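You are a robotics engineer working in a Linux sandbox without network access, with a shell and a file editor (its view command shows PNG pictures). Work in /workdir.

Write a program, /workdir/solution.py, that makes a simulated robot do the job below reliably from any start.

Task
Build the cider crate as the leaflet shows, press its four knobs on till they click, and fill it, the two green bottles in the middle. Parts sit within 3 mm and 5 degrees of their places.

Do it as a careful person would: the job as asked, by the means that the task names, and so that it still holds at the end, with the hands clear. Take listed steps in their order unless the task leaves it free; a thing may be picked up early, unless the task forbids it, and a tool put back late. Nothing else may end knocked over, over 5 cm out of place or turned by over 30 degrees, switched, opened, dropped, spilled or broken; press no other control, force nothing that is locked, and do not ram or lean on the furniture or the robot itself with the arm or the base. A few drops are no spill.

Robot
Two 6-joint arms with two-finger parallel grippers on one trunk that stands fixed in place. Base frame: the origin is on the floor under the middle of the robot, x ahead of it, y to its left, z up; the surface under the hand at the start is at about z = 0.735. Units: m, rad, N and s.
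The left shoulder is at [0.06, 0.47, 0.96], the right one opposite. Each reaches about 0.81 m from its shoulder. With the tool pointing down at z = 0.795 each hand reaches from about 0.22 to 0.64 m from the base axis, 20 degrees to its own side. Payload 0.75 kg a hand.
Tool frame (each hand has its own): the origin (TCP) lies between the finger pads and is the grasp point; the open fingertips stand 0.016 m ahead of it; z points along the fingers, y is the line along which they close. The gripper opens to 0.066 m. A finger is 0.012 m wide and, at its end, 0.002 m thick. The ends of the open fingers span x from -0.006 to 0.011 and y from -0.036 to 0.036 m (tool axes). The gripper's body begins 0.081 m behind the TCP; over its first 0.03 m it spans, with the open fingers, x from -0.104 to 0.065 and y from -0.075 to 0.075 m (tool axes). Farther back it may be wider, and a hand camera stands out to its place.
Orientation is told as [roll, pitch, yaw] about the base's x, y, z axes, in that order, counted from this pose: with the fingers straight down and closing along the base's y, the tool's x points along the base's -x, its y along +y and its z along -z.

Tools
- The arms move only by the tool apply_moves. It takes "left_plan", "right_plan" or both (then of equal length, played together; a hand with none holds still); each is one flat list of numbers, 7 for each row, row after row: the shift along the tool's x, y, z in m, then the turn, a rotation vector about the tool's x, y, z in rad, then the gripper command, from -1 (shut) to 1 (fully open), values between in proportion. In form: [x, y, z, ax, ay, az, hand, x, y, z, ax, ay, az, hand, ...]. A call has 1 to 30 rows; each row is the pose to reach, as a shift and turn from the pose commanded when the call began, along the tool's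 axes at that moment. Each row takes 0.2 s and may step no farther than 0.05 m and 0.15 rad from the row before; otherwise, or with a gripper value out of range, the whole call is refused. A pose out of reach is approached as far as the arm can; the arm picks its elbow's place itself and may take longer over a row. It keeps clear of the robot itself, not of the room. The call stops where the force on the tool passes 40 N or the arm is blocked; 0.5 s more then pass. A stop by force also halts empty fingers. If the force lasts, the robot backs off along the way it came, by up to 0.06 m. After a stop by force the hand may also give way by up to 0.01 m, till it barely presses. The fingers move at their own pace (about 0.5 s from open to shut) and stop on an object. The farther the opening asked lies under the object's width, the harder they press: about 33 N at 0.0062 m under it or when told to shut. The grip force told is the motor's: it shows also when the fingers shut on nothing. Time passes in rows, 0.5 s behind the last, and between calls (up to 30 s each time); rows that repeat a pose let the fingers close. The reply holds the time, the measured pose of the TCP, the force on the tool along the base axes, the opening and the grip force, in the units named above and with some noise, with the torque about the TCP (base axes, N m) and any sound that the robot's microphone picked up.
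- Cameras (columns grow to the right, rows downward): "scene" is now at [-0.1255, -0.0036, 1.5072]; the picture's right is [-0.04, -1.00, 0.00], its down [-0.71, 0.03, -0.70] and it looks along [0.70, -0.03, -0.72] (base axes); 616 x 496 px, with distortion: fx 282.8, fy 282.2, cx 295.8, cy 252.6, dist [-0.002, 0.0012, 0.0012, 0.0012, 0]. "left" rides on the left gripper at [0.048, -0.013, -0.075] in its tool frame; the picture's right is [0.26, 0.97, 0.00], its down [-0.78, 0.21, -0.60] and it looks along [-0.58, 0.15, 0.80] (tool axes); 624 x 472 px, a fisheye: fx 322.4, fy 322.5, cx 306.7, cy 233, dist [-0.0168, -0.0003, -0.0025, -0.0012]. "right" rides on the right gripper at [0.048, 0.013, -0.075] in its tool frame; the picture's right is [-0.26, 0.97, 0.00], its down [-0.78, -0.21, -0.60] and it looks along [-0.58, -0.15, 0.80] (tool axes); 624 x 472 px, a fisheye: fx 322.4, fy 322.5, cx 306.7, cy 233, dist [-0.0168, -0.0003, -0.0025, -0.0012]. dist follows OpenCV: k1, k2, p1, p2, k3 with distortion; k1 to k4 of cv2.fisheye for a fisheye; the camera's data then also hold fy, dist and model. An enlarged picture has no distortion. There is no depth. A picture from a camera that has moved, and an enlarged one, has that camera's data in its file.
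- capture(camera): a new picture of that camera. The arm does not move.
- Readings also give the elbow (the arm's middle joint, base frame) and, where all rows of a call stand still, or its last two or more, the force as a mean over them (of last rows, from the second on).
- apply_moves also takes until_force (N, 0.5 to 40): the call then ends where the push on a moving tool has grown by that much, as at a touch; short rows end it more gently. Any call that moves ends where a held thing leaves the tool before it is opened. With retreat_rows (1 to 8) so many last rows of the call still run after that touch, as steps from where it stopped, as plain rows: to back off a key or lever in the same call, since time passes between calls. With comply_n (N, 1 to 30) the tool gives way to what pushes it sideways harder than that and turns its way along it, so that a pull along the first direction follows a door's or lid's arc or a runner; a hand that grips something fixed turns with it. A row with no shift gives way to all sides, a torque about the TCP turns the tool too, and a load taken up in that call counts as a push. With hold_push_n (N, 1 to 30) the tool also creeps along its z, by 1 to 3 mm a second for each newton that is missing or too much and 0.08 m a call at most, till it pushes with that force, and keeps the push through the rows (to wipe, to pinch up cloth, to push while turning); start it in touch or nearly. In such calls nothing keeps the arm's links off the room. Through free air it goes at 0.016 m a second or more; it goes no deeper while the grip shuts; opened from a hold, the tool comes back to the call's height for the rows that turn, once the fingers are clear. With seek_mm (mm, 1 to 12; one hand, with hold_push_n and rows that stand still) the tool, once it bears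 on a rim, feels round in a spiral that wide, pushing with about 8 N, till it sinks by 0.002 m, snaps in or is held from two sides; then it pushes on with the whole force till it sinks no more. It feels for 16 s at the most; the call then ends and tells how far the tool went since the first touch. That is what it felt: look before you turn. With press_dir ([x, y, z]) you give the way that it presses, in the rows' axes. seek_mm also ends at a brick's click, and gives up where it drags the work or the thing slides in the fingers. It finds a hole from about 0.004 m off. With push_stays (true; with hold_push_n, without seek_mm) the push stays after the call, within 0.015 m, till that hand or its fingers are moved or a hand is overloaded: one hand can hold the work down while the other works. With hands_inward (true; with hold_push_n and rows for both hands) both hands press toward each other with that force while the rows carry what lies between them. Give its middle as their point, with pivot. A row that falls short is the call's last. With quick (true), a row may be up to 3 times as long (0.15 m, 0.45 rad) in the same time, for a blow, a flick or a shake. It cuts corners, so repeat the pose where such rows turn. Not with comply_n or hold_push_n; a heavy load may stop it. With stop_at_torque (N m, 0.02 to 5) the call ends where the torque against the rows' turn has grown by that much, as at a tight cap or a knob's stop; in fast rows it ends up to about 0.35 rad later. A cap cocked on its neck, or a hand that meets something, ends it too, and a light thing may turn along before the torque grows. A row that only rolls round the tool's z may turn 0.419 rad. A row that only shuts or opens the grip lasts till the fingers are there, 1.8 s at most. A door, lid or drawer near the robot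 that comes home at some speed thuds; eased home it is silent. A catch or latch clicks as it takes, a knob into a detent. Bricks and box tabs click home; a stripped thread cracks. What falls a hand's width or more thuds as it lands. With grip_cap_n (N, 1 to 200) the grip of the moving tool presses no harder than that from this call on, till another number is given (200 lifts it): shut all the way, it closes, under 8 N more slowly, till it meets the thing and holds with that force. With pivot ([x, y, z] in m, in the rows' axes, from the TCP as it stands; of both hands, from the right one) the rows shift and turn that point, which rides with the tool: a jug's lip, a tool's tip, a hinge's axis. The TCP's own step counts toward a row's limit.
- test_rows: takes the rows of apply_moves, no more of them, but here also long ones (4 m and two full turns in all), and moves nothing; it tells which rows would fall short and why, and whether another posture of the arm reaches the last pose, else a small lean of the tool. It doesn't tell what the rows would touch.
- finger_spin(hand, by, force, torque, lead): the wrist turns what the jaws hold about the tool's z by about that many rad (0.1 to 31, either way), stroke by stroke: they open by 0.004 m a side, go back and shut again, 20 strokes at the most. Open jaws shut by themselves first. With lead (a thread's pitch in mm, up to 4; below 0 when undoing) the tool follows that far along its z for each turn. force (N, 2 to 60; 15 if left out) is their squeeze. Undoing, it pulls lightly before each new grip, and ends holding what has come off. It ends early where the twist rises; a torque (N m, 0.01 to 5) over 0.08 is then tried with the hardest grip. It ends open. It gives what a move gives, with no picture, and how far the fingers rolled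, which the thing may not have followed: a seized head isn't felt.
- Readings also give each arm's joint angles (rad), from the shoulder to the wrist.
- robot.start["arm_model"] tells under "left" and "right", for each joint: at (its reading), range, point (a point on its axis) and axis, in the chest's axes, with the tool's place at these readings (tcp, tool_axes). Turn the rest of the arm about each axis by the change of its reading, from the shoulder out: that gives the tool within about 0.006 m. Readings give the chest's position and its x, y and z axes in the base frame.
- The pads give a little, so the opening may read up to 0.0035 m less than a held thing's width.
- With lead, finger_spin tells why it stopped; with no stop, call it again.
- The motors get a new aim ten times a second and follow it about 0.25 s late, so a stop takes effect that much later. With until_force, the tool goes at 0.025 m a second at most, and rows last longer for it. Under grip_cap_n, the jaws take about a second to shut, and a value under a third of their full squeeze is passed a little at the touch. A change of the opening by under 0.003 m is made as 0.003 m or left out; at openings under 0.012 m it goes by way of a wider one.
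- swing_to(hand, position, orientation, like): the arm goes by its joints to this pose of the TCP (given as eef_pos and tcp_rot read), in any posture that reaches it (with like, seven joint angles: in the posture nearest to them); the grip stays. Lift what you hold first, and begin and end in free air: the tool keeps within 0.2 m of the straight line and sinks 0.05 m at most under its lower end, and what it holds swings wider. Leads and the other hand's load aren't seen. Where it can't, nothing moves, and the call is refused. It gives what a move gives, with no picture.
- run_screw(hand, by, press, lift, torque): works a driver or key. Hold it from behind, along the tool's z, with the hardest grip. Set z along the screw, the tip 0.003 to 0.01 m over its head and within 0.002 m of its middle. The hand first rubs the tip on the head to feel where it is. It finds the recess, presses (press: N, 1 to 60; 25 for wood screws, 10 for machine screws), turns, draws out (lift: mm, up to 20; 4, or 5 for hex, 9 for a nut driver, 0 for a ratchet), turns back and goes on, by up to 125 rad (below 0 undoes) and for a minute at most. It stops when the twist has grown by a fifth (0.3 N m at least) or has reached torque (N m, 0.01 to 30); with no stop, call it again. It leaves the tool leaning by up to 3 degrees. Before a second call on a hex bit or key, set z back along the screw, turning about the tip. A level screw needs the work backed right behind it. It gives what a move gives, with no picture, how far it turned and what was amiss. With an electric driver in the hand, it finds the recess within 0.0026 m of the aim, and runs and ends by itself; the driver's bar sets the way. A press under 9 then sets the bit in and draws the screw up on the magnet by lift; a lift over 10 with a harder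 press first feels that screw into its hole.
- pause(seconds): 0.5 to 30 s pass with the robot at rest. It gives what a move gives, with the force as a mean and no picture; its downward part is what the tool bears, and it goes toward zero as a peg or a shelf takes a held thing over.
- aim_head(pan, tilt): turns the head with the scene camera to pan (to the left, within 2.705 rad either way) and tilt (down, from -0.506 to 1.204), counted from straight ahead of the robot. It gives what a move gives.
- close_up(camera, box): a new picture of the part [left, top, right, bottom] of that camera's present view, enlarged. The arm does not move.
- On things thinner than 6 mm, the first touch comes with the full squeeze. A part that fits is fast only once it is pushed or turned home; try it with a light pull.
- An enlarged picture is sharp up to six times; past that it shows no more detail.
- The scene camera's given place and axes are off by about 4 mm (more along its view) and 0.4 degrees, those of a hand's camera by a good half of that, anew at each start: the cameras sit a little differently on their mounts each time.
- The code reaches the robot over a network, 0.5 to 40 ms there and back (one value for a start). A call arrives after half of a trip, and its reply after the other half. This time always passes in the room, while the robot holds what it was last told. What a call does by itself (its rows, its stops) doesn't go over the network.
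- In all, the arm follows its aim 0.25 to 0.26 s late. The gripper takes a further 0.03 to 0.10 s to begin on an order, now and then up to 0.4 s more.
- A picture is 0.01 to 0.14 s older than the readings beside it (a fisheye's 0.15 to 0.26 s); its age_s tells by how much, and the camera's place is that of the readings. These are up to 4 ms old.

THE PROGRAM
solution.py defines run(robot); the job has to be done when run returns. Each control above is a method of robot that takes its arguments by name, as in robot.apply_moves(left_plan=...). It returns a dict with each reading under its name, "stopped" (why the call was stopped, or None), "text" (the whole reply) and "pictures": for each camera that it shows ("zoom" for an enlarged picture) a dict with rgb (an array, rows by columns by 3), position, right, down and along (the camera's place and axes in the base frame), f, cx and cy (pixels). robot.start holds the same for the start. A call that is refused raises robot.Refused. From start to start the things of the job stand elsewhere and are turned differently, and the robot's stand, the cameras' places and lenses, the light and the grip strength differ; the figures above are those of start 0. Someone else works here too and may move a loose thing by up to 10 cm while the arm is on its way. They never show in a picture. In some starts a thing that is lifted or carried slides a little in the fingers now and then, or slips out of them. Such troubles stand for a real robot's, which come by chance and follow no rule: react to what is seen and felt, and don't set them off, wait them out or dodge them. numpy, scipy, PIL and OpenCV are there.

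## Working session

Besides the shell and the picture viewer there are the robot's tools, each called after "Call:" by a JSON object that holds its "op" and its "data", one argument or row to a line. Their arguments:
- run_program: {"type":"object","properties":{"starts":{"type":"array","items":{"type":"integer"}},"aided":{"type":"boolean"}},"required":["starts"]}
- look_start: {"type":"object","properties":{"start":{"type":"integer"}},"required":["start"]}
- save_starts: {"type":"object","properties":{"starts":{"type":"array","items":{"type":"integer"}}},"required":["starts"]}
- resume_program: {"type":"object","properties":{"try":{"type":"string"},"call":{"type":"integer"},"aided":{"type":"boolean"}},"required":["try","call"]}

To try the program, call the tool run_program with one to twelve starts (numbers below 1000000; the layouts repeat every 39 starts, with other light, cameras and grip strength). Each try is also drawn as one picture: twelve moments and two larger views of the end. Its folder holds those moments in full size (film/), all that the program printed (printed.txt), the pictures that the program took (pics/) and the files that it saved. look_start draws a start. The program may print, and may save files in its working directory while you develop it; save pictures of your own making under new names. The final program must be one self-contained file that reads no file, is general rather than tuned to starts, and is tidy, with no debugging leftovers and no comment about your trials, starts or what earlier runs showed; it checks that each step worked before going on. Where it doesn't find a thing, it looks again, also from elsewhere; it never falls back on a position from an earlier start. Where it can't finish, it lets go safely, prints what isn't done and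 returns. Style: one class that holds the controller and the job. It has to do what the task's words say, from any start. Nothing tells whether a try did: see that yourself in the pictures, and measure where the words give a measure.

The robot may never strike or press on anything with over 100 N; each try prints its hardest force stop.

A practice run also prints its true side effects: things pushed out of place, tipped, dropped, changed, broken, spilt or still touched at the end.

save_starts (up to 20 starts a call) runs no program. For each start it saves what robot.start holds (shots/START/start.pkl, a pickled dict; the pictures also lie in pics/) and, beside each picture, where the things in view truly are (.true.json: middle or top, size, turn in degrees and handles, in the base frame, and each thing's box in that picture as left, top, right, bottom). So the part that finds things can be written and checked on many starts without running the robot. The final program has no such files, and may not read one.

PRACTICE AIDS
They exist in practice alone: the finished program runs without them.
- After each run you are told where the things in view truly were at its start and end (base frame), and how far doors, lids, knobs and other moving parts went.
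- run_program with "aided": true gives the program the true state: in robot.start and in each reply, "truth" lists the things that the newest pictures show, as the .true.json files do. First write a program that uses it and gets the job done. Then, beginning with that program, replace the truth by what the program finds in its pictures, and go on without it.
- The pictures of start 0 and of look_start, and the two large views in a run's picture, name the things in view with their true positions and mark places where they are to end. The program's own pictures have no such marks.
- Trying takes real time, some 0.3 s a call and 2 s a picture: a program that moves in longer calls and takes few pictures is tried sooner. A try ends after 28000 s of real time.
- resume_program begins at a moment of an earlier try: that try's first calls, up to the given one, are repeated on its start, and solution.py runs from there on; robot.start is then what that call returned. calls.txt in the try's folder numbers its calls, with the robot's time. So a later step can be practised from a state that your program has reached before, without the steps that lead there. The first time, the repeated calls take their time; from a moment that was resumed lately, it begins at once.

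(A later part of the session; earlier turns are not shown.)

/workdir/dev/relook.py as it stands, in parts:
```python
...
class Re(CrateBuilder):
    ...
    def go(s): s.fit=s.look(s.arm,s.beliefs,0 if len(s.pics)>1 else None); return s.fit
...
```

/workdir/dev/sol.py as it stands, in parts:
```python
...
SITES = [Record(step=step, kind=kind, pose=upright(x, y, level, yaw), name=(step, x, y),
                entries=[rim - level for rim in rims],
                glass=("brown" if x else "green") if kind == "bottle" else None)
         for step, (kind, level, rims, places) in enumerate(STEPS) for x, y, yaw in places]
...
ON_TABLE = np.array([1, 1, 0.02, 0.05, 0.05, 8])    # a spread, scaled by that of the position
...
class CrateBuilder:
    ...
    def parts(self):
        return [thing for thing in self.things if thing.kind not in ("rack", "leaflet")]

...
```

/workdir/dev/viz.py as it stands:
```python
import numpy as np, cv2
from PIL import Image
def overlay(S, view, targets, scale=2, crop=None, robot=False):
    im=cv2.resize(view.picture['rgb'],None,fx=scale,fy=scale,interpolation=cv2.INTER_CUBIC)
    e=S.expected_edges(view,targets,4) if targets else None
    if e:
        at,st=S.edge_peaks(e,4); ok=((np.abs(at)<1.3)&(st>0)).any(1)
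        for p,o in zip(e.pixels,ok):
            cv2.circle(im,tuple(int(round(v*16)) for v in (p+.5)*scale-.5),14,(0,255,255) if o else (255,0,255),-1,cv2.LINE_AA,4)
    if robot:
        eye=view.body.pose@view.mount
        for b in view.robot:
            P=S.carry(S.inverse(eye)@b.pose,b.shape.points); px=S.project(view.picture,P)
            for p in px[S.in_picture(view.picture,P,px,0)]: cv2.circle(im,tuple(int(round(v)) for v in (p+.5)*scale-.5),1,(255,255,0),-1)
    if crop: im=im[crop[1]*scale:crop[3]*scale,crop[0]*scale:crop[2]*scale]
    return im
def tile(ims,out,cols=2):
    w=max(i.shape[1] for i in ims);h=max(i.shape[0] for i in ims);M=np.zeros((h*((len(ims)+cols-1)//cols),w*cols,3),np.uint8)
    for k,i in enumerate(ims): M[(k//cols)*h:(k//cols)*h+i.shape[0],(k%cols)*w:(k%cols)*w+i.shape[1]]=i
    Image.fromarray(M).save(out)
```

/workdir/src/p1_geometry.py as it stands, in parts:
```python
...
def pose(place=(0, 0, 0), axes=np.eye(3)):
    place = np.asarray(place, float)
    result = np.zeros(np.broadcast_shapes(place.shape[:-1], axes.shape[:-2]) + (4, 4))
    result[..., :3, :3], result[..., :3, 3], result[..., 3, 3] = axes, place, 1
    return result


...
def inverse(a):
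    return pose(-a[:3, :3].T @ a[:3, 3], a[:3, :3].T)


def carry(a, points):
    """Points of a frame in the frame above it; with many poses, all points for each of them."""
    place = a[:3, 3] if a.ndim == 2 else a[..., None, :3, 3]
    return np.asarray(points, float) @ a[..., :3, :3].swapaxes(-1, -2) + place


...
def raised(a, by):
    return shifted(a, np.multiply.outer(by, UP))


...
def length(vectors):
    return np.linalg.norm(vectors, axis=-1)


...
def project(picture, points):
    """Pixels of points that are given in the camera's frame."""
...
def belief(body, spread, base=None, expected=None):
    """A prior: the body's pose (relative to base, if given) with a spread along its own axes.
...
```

Call:
{"op": "run_program", "data": {
  "starts": [1,5,16,34]
}}

```text
start 1: the program ran to its end; ended at 1109 s after 763 calls; force stops 0; side effects: none; picture: runs/027_start1/film.png
truly, at the start (base frame, m): crate floor middle [0.498, 0.023, 0.785], turned 96.0 degrees; short slat middle [0.529, 0.204, 0.744], turned -4.0 degrees; long slat middle [0.293, 0.274, 0.744], turned -88.0 degrees; short slat middle [0.517, 0.269, 0.744], turned 4.0 degrees; long slat middle [0.465, 0.449, 0.744], turned -9.0 degrees; short slat middle [0.52, 0.312, 0.744], turned 0.0 degrees; long slat middle [0.292, -0.007, 0.744], turned 101.0 degrees; short slat middle [0.66, 0.362, 0.744], turned 6.0 degrees; long slat middle [0.36, 0.041, 0.744], turned -93.0 degrees; cross divider middle [0.34, -0.18, 0.773], turned 0.0 degrees; cross divider middle [0.34, -0.23, 0.773], turned 0.0 degrees; stubby cider bottle middle [0.484, -0.182, 0.82], turned -87.0 degrees; stubby apple juice bottle middle [0.477, -0.29, 0.82], turned -100.0 degrees; stubby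 cider bottle middle [0.492, -0.38, 0.82], turned -96.0 degrees; stubby cider bottle middle [0.588, -0.185, 0.82], turned -53.0 degrees; stubby apple juice bottle middle [0.64, -0.301, 0.82], turned -129.0 degrees
truly, at the end (base frame, m): crate floor middle [0.362, 0.008, 0.785], turned -179.0 degrees; short slat middle [0.252, 0.006, 0.758], turned -89.0 degrees; long slat middle [0.361, 0.084, 0.812], turned 1.0 degrees; short slat middle [0.251, 0.007, 0.794], turned -90.0 degrees; long slat middle [0.36, 0.084, 0.776], turned 1.0 degrees; short slat middle [0.472, 0.01, 0.794], turned -90.0 degrees; long slat middle [0.362, -0.068, 0.776], turned -179.0 degrees; short slat middle [0.472, 0.009, 0.758], turned -89.0 degrees; long slat middle [0.362, -0.068, 0.812], turned -179.0 degrees; cross divider middle [0.328, 0.007, 0.779], turned 92.0 degrees; cross divider middle [0.396, 0.008, 0.779], turned 90.0 degrees; stubby cider bottle middle [0.432, 0.045, 0.834], turned -27.0 degrees; stubby apple juice bottle middle [0.365, 0.041, 0.834], turned -101.0 degrees; stubby cider bottle middle [0.431, -0.027, 0.834], turned -94.0 degrees; stubby cider bottle middle [0.298, -0.027, 0.834], turned -9.0 degrees; stubby apple juice bottle middle [0.365, -0.026, 0.834], turned -128.0 degrees
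Looking anew: a crate is not where it was
The crate is built, its knobs have clicked and it is filled.
real 1584 s, in calls 1494 s; open sites 0

start 5: the program ran to its end; ended at 1646 s after 1188 calls; force stops 0; side effects: none; picture: runs/027_start5/film.png
truly, at the start (base frame, m): crate floor middle [0.532, -0.004, 0.785], turned -92.0 degrees; short slat middle [0.564, 0.469, 0.744], turned -147.0 degrees; long slat middle [0.331, 0.321, 0.744], turned 88.0 degrees; short slat middle [0.561, 0.232, 0.744], turned -155.0 degrees; long slat middle [0.429, 0.272, 0.744], turned -87.0 degrees; short slat middle [0.569, 0.311, 0.744], turned -1.0 degrees; long slat middle [0.326, 0.023, 0.744], turned -94.0 degrees; short slat middle [0.577, 0.376, 0.744], turned 2.0 degrees; long slat middle [0.398, -0.004, 0.744], turned -88.0 degrees; cross divider middle [0.39, -0.18, 0.773], turned 0.0 degrees; cross divider middle [0.39, -0.23, 0.773], turned 0.0 degrees; stubby cider bottle middle [0.542, -0.192, 0.82], turned -80.0 degrees; stubby apple juice bottle middle [0.488, -0.303, 0.82], turned -75.0 degrees; stubby cider bottle middle [0.438, -0.401, 0.82], turned 150.0 degrees; stubby cider bottle middle [0.72, -0.282, 0.82], turned -63.0 degrees; stubby apple juice bottle middle [0.632, -0.232, 0.82], turned -79.0 degrees
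truly, at the end (base frame, m): crate floor middle [0.372, -0.018, 0.785], turned -175.0 degrees; short slat middle [0.482, -0.008, 0.794], turned 95.0 degrees; long slat middle [0.365, 0.058, 0.812], turned -175.0 degrees; short slat middle [0.481, -0.007, 0.758], turned 95.0 degrees; long slat middle [0.365, 0.058, 0.776], turned 5.0 degrees; short slat middle [0.261, -0.028, 0.794], turned -85.0 degrees; long slat middle [0.379, -0.093, 0.812], turned 5.0 degrees; short slat middle [0.262, -0.029, 0.758], turned -85.0 degrees; long slat middle [0.379, -0.093, 0.776], turned -175.0 degrees; cross divider middle [0.337, -0.021, 0.779], turned 96.0 degrees; cross divider middle [0.405, -0.014, 0.779], turned 94.0 degrees; stubby cider bottle middle [0.437, 0.022, 0.834], turned -29.0 degrees; stubby apple juice bottle middle [0.371, 0.019, 0.834], turned -24.0 degrees; stubby cider bottle middle [0.443, -0.046, 0.834], turned -160.0 degrees; stubby cider bottle middle [0.307, -0.057, 0.834], turned 20.0 degrees; stubby apple juice bottle middle [0.376, -0.053, 0.834], turned -74.0 degrees
Looking anew: a short does not go down
Looking anew: a short does not go down
Looking anew: a bottle is not where it was
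Looking anew: a bottle does not go down
Looking anew: a bottle does not go down
The crate is built, its knobs have clicked and it is filled.
real 2460 s, in calls 2330 s; open sites 0

start 16: the program ran to its end; ended at 1153 s after 640 calls; force stops 0; side effects: none; picture: runs/027_start16/film.png
truly, at the start (base frame, m): crate floor middle [0.538, 0.098, 0.785], turned -84.0 degrees; short slat middle [0.566, 0.28, 0.744], turned 11.0 degrees; long slat middle [0.315, 0.407, 0.744], turned -90.0 degrees; short slat middle [0.548, 0.345, 0.744], turned -7.0 degrees; long slat middle [0.388, 0.418, 0.744], turned -86.0 degrees; short slat middle [0.579, 0.397, 0.744], turned 2.0 degrees; long slat middle [0.271, 0.095, 0.744], turned -84.0 degrees; short slat middle [0.507, 0.576, 0.744], turned 43.0 degrees; long slat middle [0.396, 0.089, 0.744], turned -86.0 degrees; cross divider middle [0.34, -0.08, 0.773], turned 0.0 degrees; cross divider middle [0.34, -0.13, 0.773], turned 0.0 degrees; stubby cider bottle middle [0.477, -0.09, 0.82], turned -83.0 degrees; stubby apple juice bottle middle [0.48, -0.198, 0.82], turned -112.0 degrees; stubby cider bottle middle [0.465, -0.286, 0.82], turned -100.0 degrees; stubby cider bottle middle [0.583, -0.096, 0.82], turned -73.0 degrees; stubby apple juice bottle middle [0.602, -0.21, 0.82], turned -90.0 degrees
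truly, at the end (base frame, m): crate floor middle [0.362, 0.083, 0.785], turned 0.0 degrees; short slat middle [0.472, 0.083, 0.758], turned -90.0 degrees; long slat middle [0.362, 0.158, 0.812], turned 0.0 degrees; short slat middle [0.253, 0.082, 0.794], turned -90.0 degrees; long slat middle [0.362, 0.007, 0.776], turned 0.0 degrees; short slat middle [0.472, 0.083, 0.794], turned -90.0 degrees; long slat middle [0.361, 0.159, 0.776], turned 0.0 degrees; short slat middle [0.253, 0.081, 0.758], turned -90.0 degrees; long slat middle [0.363, 0.007, 0.812], turned -180.0 degrees; cross divider middle [0.396, 0.082, 0.779], turned 90.0 degrees; cross divider middle [0.328, 0.082, 0.779], turned 90.0 degrees; stubby cider bottle middle [0.477, -0.09, 0.82], turned -83.0 degrees; stubby apple juice bottle middle [0.48, -0.198, 0.82], turned -112.0 degrees; stubby cider bottle middle [0.465, -0.286, 0.82], turned -100.0 degrees; stubby cider bottle middle [0.583, -0.096, 0.82], turned -73.0 degrees; stubby apple juice bottle middle [0.602, -0.21, 0.82], turned -90.0 degrees
Looking anew: a long is not where it was
Looking anew: a knob is not where it was
Looking anew: a knob is not to be found
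Looking anew: a knob is not to be found
Looking anew: a knob is not to be found
Looking anew: a knob is not to be found
Looking anew: a knob is not to be found
Stopped: a knob is not to be found. Knobs not pressed home: 0. Not in place: 4 x knob, 6 x bottle
real 1334 s, in calls 1222 s; open sites 10

start 34: the program ran to its end; ended at 1208 s after 688 calls; force stops 0; side effects: none; picture: runs/027_start34/film.png
truly, at the start (base frame, m): crate floor middle [0.614, 0.122, 0.785], turned -1.0 degrees; short slat middle [0.636, 0.247, 0.744], turned 0.0 degrees; long slat middle [0.4, 0.373, 0.744], turned -91.0 degrees; short slat middle [0.628, 0.314, 0.744], turned -1.0 degrees; long slat middle [0.45, 0.38, 0.744], turned -95.0 degrees; short slat middle [0.639, 0.466, 0.744], turned 58.0 degrees; long slat middle [0.385, 0.09, 0.744], turned -95.0 degrees; short slat middle [0.536, 0.432, 0.744], turned -102.0 degrees; long slat middle [0.445, 0.054, 0.744], turned -92.0 degrees; cross divider middle [0.44, -0.13, 0.773], turned 0.0 degrees; cross divider middle [0.44, -0.18, 0.773], turned 0.0 degrees; stubby cider bottle middle [0.568, -0.149, 0.82], turned -106.0 degrees; stubby apple juice bottle middle [0.574, -0.255, 0.82], turned -90.0 degrees; stubby cider bottle middle [0.59, -0.374, 0.82], turned -87.0 degrees; stubby cider bottle middle [0.661, -0.103, 0.82], turned -110.0 degrees; stubby apple juice bottle middle [0.755, -0.252, 0.82], turned -125.0 degrees
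truly, at the end (base frame, m): crate floor middle [0.388, 0.044, 0.785], turned 0.0 degrees; short slat middle [0.498, 0.044, 0.794], turned -90.0 degrees; long slat middle [0.388, 0.12, 0.812], turned 0.0 degrees; short slat middle [0.279, 0.043, 0.794], turned -90.0 degrees; long slat middle [0.387, 0.12, 0.776], turned 0.0 degrees; short slat middle [0.278, 0.044, 0.758], turned 90.0 degrees; long slat middle [0.389, -0.033, 0.776], turned -180.0 degrees; short slat middle [0.498, 0.044, 0.758], turned -89.0 degrees; long slat middle [0.389, -0.032, 0.812], turned 0.0 degrees; cross divider middle [0.422, 0.044, 0.779], turned 90.0 degrees; cross divider middle [0.354, 0.044, 0.779], turned 90.0 degrees; stubby cider bottle middle [0.568, -0.149, 0.82], turned -106.0 degrees; stubby apple juice bottle middle [0.574, -0.255, 0.82], turned -90.0 degrees; stubby cider bottle middle [0.59, -0.374, 0.82], turned -87.0 degrees; stubby cider bottle middle [0.661, -0.103, 0.82], turned -110.0 degrees; stubby apple juice bottle middle [0.755, -0.252, 0.82], turned -125.0 degrees
Looking anew: a crate is not where it was
Looking anew: a long is not where it was
Looking anew: a knob is not where it was
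Looking anew: a knob is not to be found
Looking anew: a knob is not to be found
Looking anew: a knob is not to be found
Looking anew: a knob is not to be found
Looking anew: a knob is not to be found
Stopped: a knob is not to be found. Knobs not pressed home: 0. Not in place: 4 x knob, 6 x bottle
real 1441 s, in calls 1309 s; open sites 10
```

```bash
cd /workdir; for s in 16 34; do grep -n "WAY.*knob" runs/027_start$s/log.txt | head -2; n=$(grep "WAY.*knob" runs/027_start$s/log.txt | head -1 | sed -E 's/^\[([0-9]+).*/\1/'); dev/lg 027_start$s $n $((n+48)) 'rows|ROWS' 170; done
```

```text
431:[406 630s] WAY right knob (5, -0.11, -0.076) RELAY cost 2.6 lean 0 (0.5897 -0.3877 0.7350 yaw 0.0 tilt 0.0) (0.2587 0.0040 0.8210 yaw 0.3 tilt 0.0)
461:[434 674s] WAY left knob (5, 0.11, 0.076)  cost 0.6 lean 0 (0.2588 0.0043 0.8209 yaw 0.2 tilt 0.0) (0.4784 0.1569 0.8209 yaw 0.2 tilt 0.0)
[406 630s] look l hand [0.1 0. -0.6] [-2.2 1.5 0.3] 23/34 0.64 all 2151/2450
[406 630s] crate [0.5 0.1 -0.] [0. 0. -0.5] sd [0.1 0.1 0.] 907/1002 0.86
[406 630s] long [1. -0.4 -0.1] [0.7 -3.6 0.1] sd [0.7 0.4 0.7] 189/217 0.85
[406 630s] PLACED long True [0.5 -0.5 -0.1] tilt 0.2
[406 630s] WAY right knob (5, -0.11, -0.076) RELAY cost 2.6 lean 0 (0.5897 -0.3877 0.0) (0.2587 0.0040 0.8210 0.3)
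[411 644s] look r hand [-0. 1.5 0.2] [4.3 -2.9 -1.6] 21/27 0.70 all 66/79
[411 644s] knob [0.3 0.4 0.] [-0. -0. 0.] sd [0.9 0.9 0.1] 28/29 0.96
[416 650s] lower 5 calls, ends [-0.6 -0.8 -2.9] [1.1 -0. -0.1]
[422 661s] look r hand [-0.9 -2.1 -0.3] [-2.6 -1.7 3.] 27/37 0.72 all 1691/2070
[422 661s] crate [-0.3 -0.6 -0.] [-0. 0. -0.3] sd [0.1 0.1 0.] 879/1108 0.66
[422 661s] knob [0. -2.5 2.8] [-9.7 -6.1 3.4] sd [0.5 0.3 0.8] 20/26 0.70
[429 670s] lower 7 calls, ends [0.1 0.6 0.8] [2.8 -0. 1.6]
[434 674s] look r hand [0.3 -0.1 -0.3] [-0.6 0.6 -2.8] 9/15 0.68 all 2230/2515
[434 674s] crate [0.6 0.6 -0.] [-0. 0. -2.2] sd [0.1 0.1 0.] 1038/1168 0.80
[434 674s] knob [-0.3 0.9 2.1] [1. -5.3 -2.2] sd [0.7 0.4 1.2] 37/62 0.49
[434 674s] PLACED knob False [-0.7 0.1 2.1] tilt 0.3
[434 674s] WAY left knob (5, 0.11, 0.076) cost 0.6 lean 0 (0.2588 0.0043 0.8209 0.2) (0.4784 0.1569 0.8209 0.2)
[439 690s] look l hand [0.6 -0.7 0.7] [5.3 3.3 -1.3] 10/18 0.49 all 1064/1303
[439 690s] knob [0.1 0.3 -0.] [0. -0. -0.] sd [0.4 0.3 0.1] 14/30 0.45
[439 690s] TROUBLE RuntimeError('a knob is not where it was') 
[447 702s] SURVEY head [0.2 -1.9 -4.3 -0.9 -4.3 3.3] new [] gone [] moved [('bottle', [-0.0, -5.1])] missing ['knob']
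[449 708s] look r hand [-0.6 0.7 -0.2] [0.2 -0.4 -0.5] 14/18 0.67 all 211/265
[452 718s] look l hand [-0.9 1.2 -1.] [-1.9 -1.5 -1.6] 27/31 0.82 all 283/345
492:[461 703s] WAY right knob (5, -0.11, -0.076) RELAY cost 2.7 lean 0 (0.3853 -0.2964 0.7350 yaw 0.0 tilt 0.0) (0.2784 -0.0349 0.8210 yaw 0.7 tilt 0.0)
518:[482 731s] WAY left knob (5, 0.11, 0.076)  cost 0.7 lean 12 (0.2788 -0.0332 0.8210 yaw 0.4 tilt 0.0) (0.4978 0.1202 0.8210 yaw 0.4 tilt 0.0)
[461 703s] look r hand [0.3 0.1 -0.3] [0.6 0.7 -0.7] 26/30 0.83 all 1883/2195 REFUTED ['short 12/45 0.27']
[461 703s] crate [2.7 2.9 0.] [-0. 0. 3.5] sd [0.1 0.1 0.] 773/894 0.84
[461 703s] long [2.4 2.3 0.4] [-5.7 0.4 2.] sd [0.7 0.4 0.7] 188/199 0.94
[461 703s] PLACED long True [-0.6 -0.6 0.4] tilt 0.3
[461 703s] WAY right knob (5, -0.11, -0.076) RELAY cost 2.7 lean 0 (0.3853 -0.2964 0.0) (0.2784 -0.0349 0.8210 0.7)
[463 708s] look r hand [0.1 0.7 0.8] [2. 2.7 -2.2] 23/29 0.67 all 234/337 REFUTED ['bottle 9/62 0.20']
[463 708s] knob [0.3 0.1 0.] [0. -0. -0.] sd [0.3 0.3 0.1] 29/29 0.99
[466 712s] lower 3 calls, ends [-0.1 0.2 0.1] [3.2 -7. -0.8]
[471 719s] look r hand [-0.8 -0.2 -1.5] [-3.2 -5.5 1.4] 33/60 0.52 all 1748/2105
[471 719s] crate [-0.4 -0. -0.] [-0. 0. 0.8] sd [0.1 0.1 0.] 906/1103 0.65
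[471 719s] knob [-0.3 -0.2 -1.4] [0.3 -9. 1.9] sd [0.6 0.3 0.8] 20/29 0.66
[477 727s] lower 6 calls, ends [0.4 2.4 2.9] [8.3 -5.3 0.3]
[482 731s] look r hand [0.3 -0.1 0.1] [-0.7 0.3 0.4] 21/36 0.60 all 2126/2520
[482 731s] crate [1.3 1. 0.] [-0. 0. -7.3] sd [0.1 0.1 0.] 1001/1197 0.75
[482 731s] knob [0.4 1.8 1.5] [-9.2 -5.2 -7.3] sd [0.7 0.4 1.1] 37/67 0.48
[482 731s] PLACED knob False [-0.4 0. 1.5] tilt 0.6
[482 731s] WAY left knob (5, 0.11, 0.076) cost 0.7 lean 12 (0.2788 -0.0332 0.8210 0.4) (0.4978 0.1202 0.8210 0.4)
[487 747s] look l hand [0.3 1. 0.2] [-4.5 -5. 0.9] 19/24 0.69 all 1245/1526
[487 747s] knob [-1.7 0.1 0.] [-0. -0. -0.] sd [0.6 0.3 0.1] 13/34 0.38
[487 747s] TROUBLE RuntimeError('a knob is not where it was') 
[495 759s] SURVEY head [-0.3 0.8 1.8 1.5 -3.9 2.7] new [] gone [] moved [] missing ['knob']
[497 765s] look r hand [-0.3 0. 1.4] [5.6 -0.4 3.3] 16/21 0.67 all 413/522
[500 774s] look l hand [-0.9 -0.5 -0.] [6.4 2.4 -2.] 29/30 0.95 all 363/413
[503 782s] look r hand [0.6 0.7 0.1] [0.1 -0.4 -0.] 20/24 0.75 all 131/164
[506 789s] look l hand [0.5 -0.1 -0.6] [-1.8 0.5 0.5] 27/29 0.91 all 27/29
```

```bash
cd /workdir; export OMP_NUM_THREADS=1; cat > /tmp/a.py <<'E'
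import sys; sys.path[:0]=['/workdir/dev']
from relook import *
ims=[]
for f in ('027_start16/look_0434','027_start16/look_0439','027_start34/look_0487'):
    b=Re(f'/workdir/runs/{f}.pkl'); t=b.beliefs[0].body; b.go(); v=b.fit.views[0]
    x,y=project(v.picture,carry(inverse(v.body.pose@v.mount)@t.pose,[(0,0,.012)]))[0].astype(int)
    ims.append(viz.overlay(S,v,b.parts(),3,(x-60,max(y-60,0),x+60,y+60)))
    for dz in (0,.002,.004,.006,.008):
        b=Re(f'/workdir/runs/{f}.pkl'); t=b.beliefs[0].body; site=min(SITES,key=lambda s:length((b.crate.pose@s.pose-t.pose)[:3,3])); t.pose=raised(b.crate.pose@site.pose,dz)
        b.beliefs=[belief(t,np.array([.0005,.0005,.0001,.01,.01,.01]),b.crate),belief(b.crate,.002*ON_TABLE)]; r=b.go(); print(dz,'%d/%d'%(np.trace(r.found[id(t)]),np.trace(r.expected[id(t)])),end='; ')
    print()
viz.tile(ims,'/workdir/v/a.jpg',3)
E
python /tmp/a.py
```

```text
0 32/62; 0.002 36/62; 0.004 34/62; 0.006 23/61; 0.008 22/60; 
0 14/30; 0.002 11/30; 0.004 12/28; 0.006 10/29; 0.008 8/29; 
0 15/35; 0.002 18/35; 0.004 10/34; 0.006 11/35; 0.008 11/35; 
```

View /workdir/v/a.jpg

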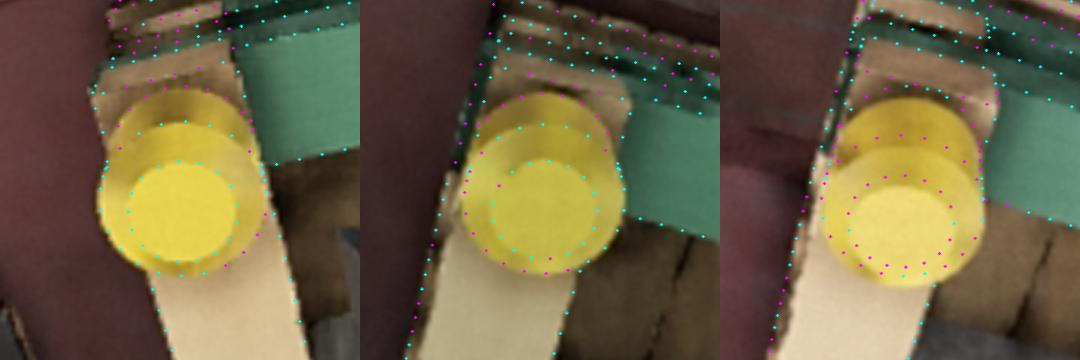

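```bash
cd /workdir; ls; wc -l src/*.py
```

```text
dev
lay
mont.py
pics
runs
shots
solution.py
src
start0
sv
v
  560 src/p1_geometry.py
  106 src/p2_finding.py
  247 src/p3_arms.py
  134 src/p4_kit.py
  866 src/p5_job.py
 1913 total
```

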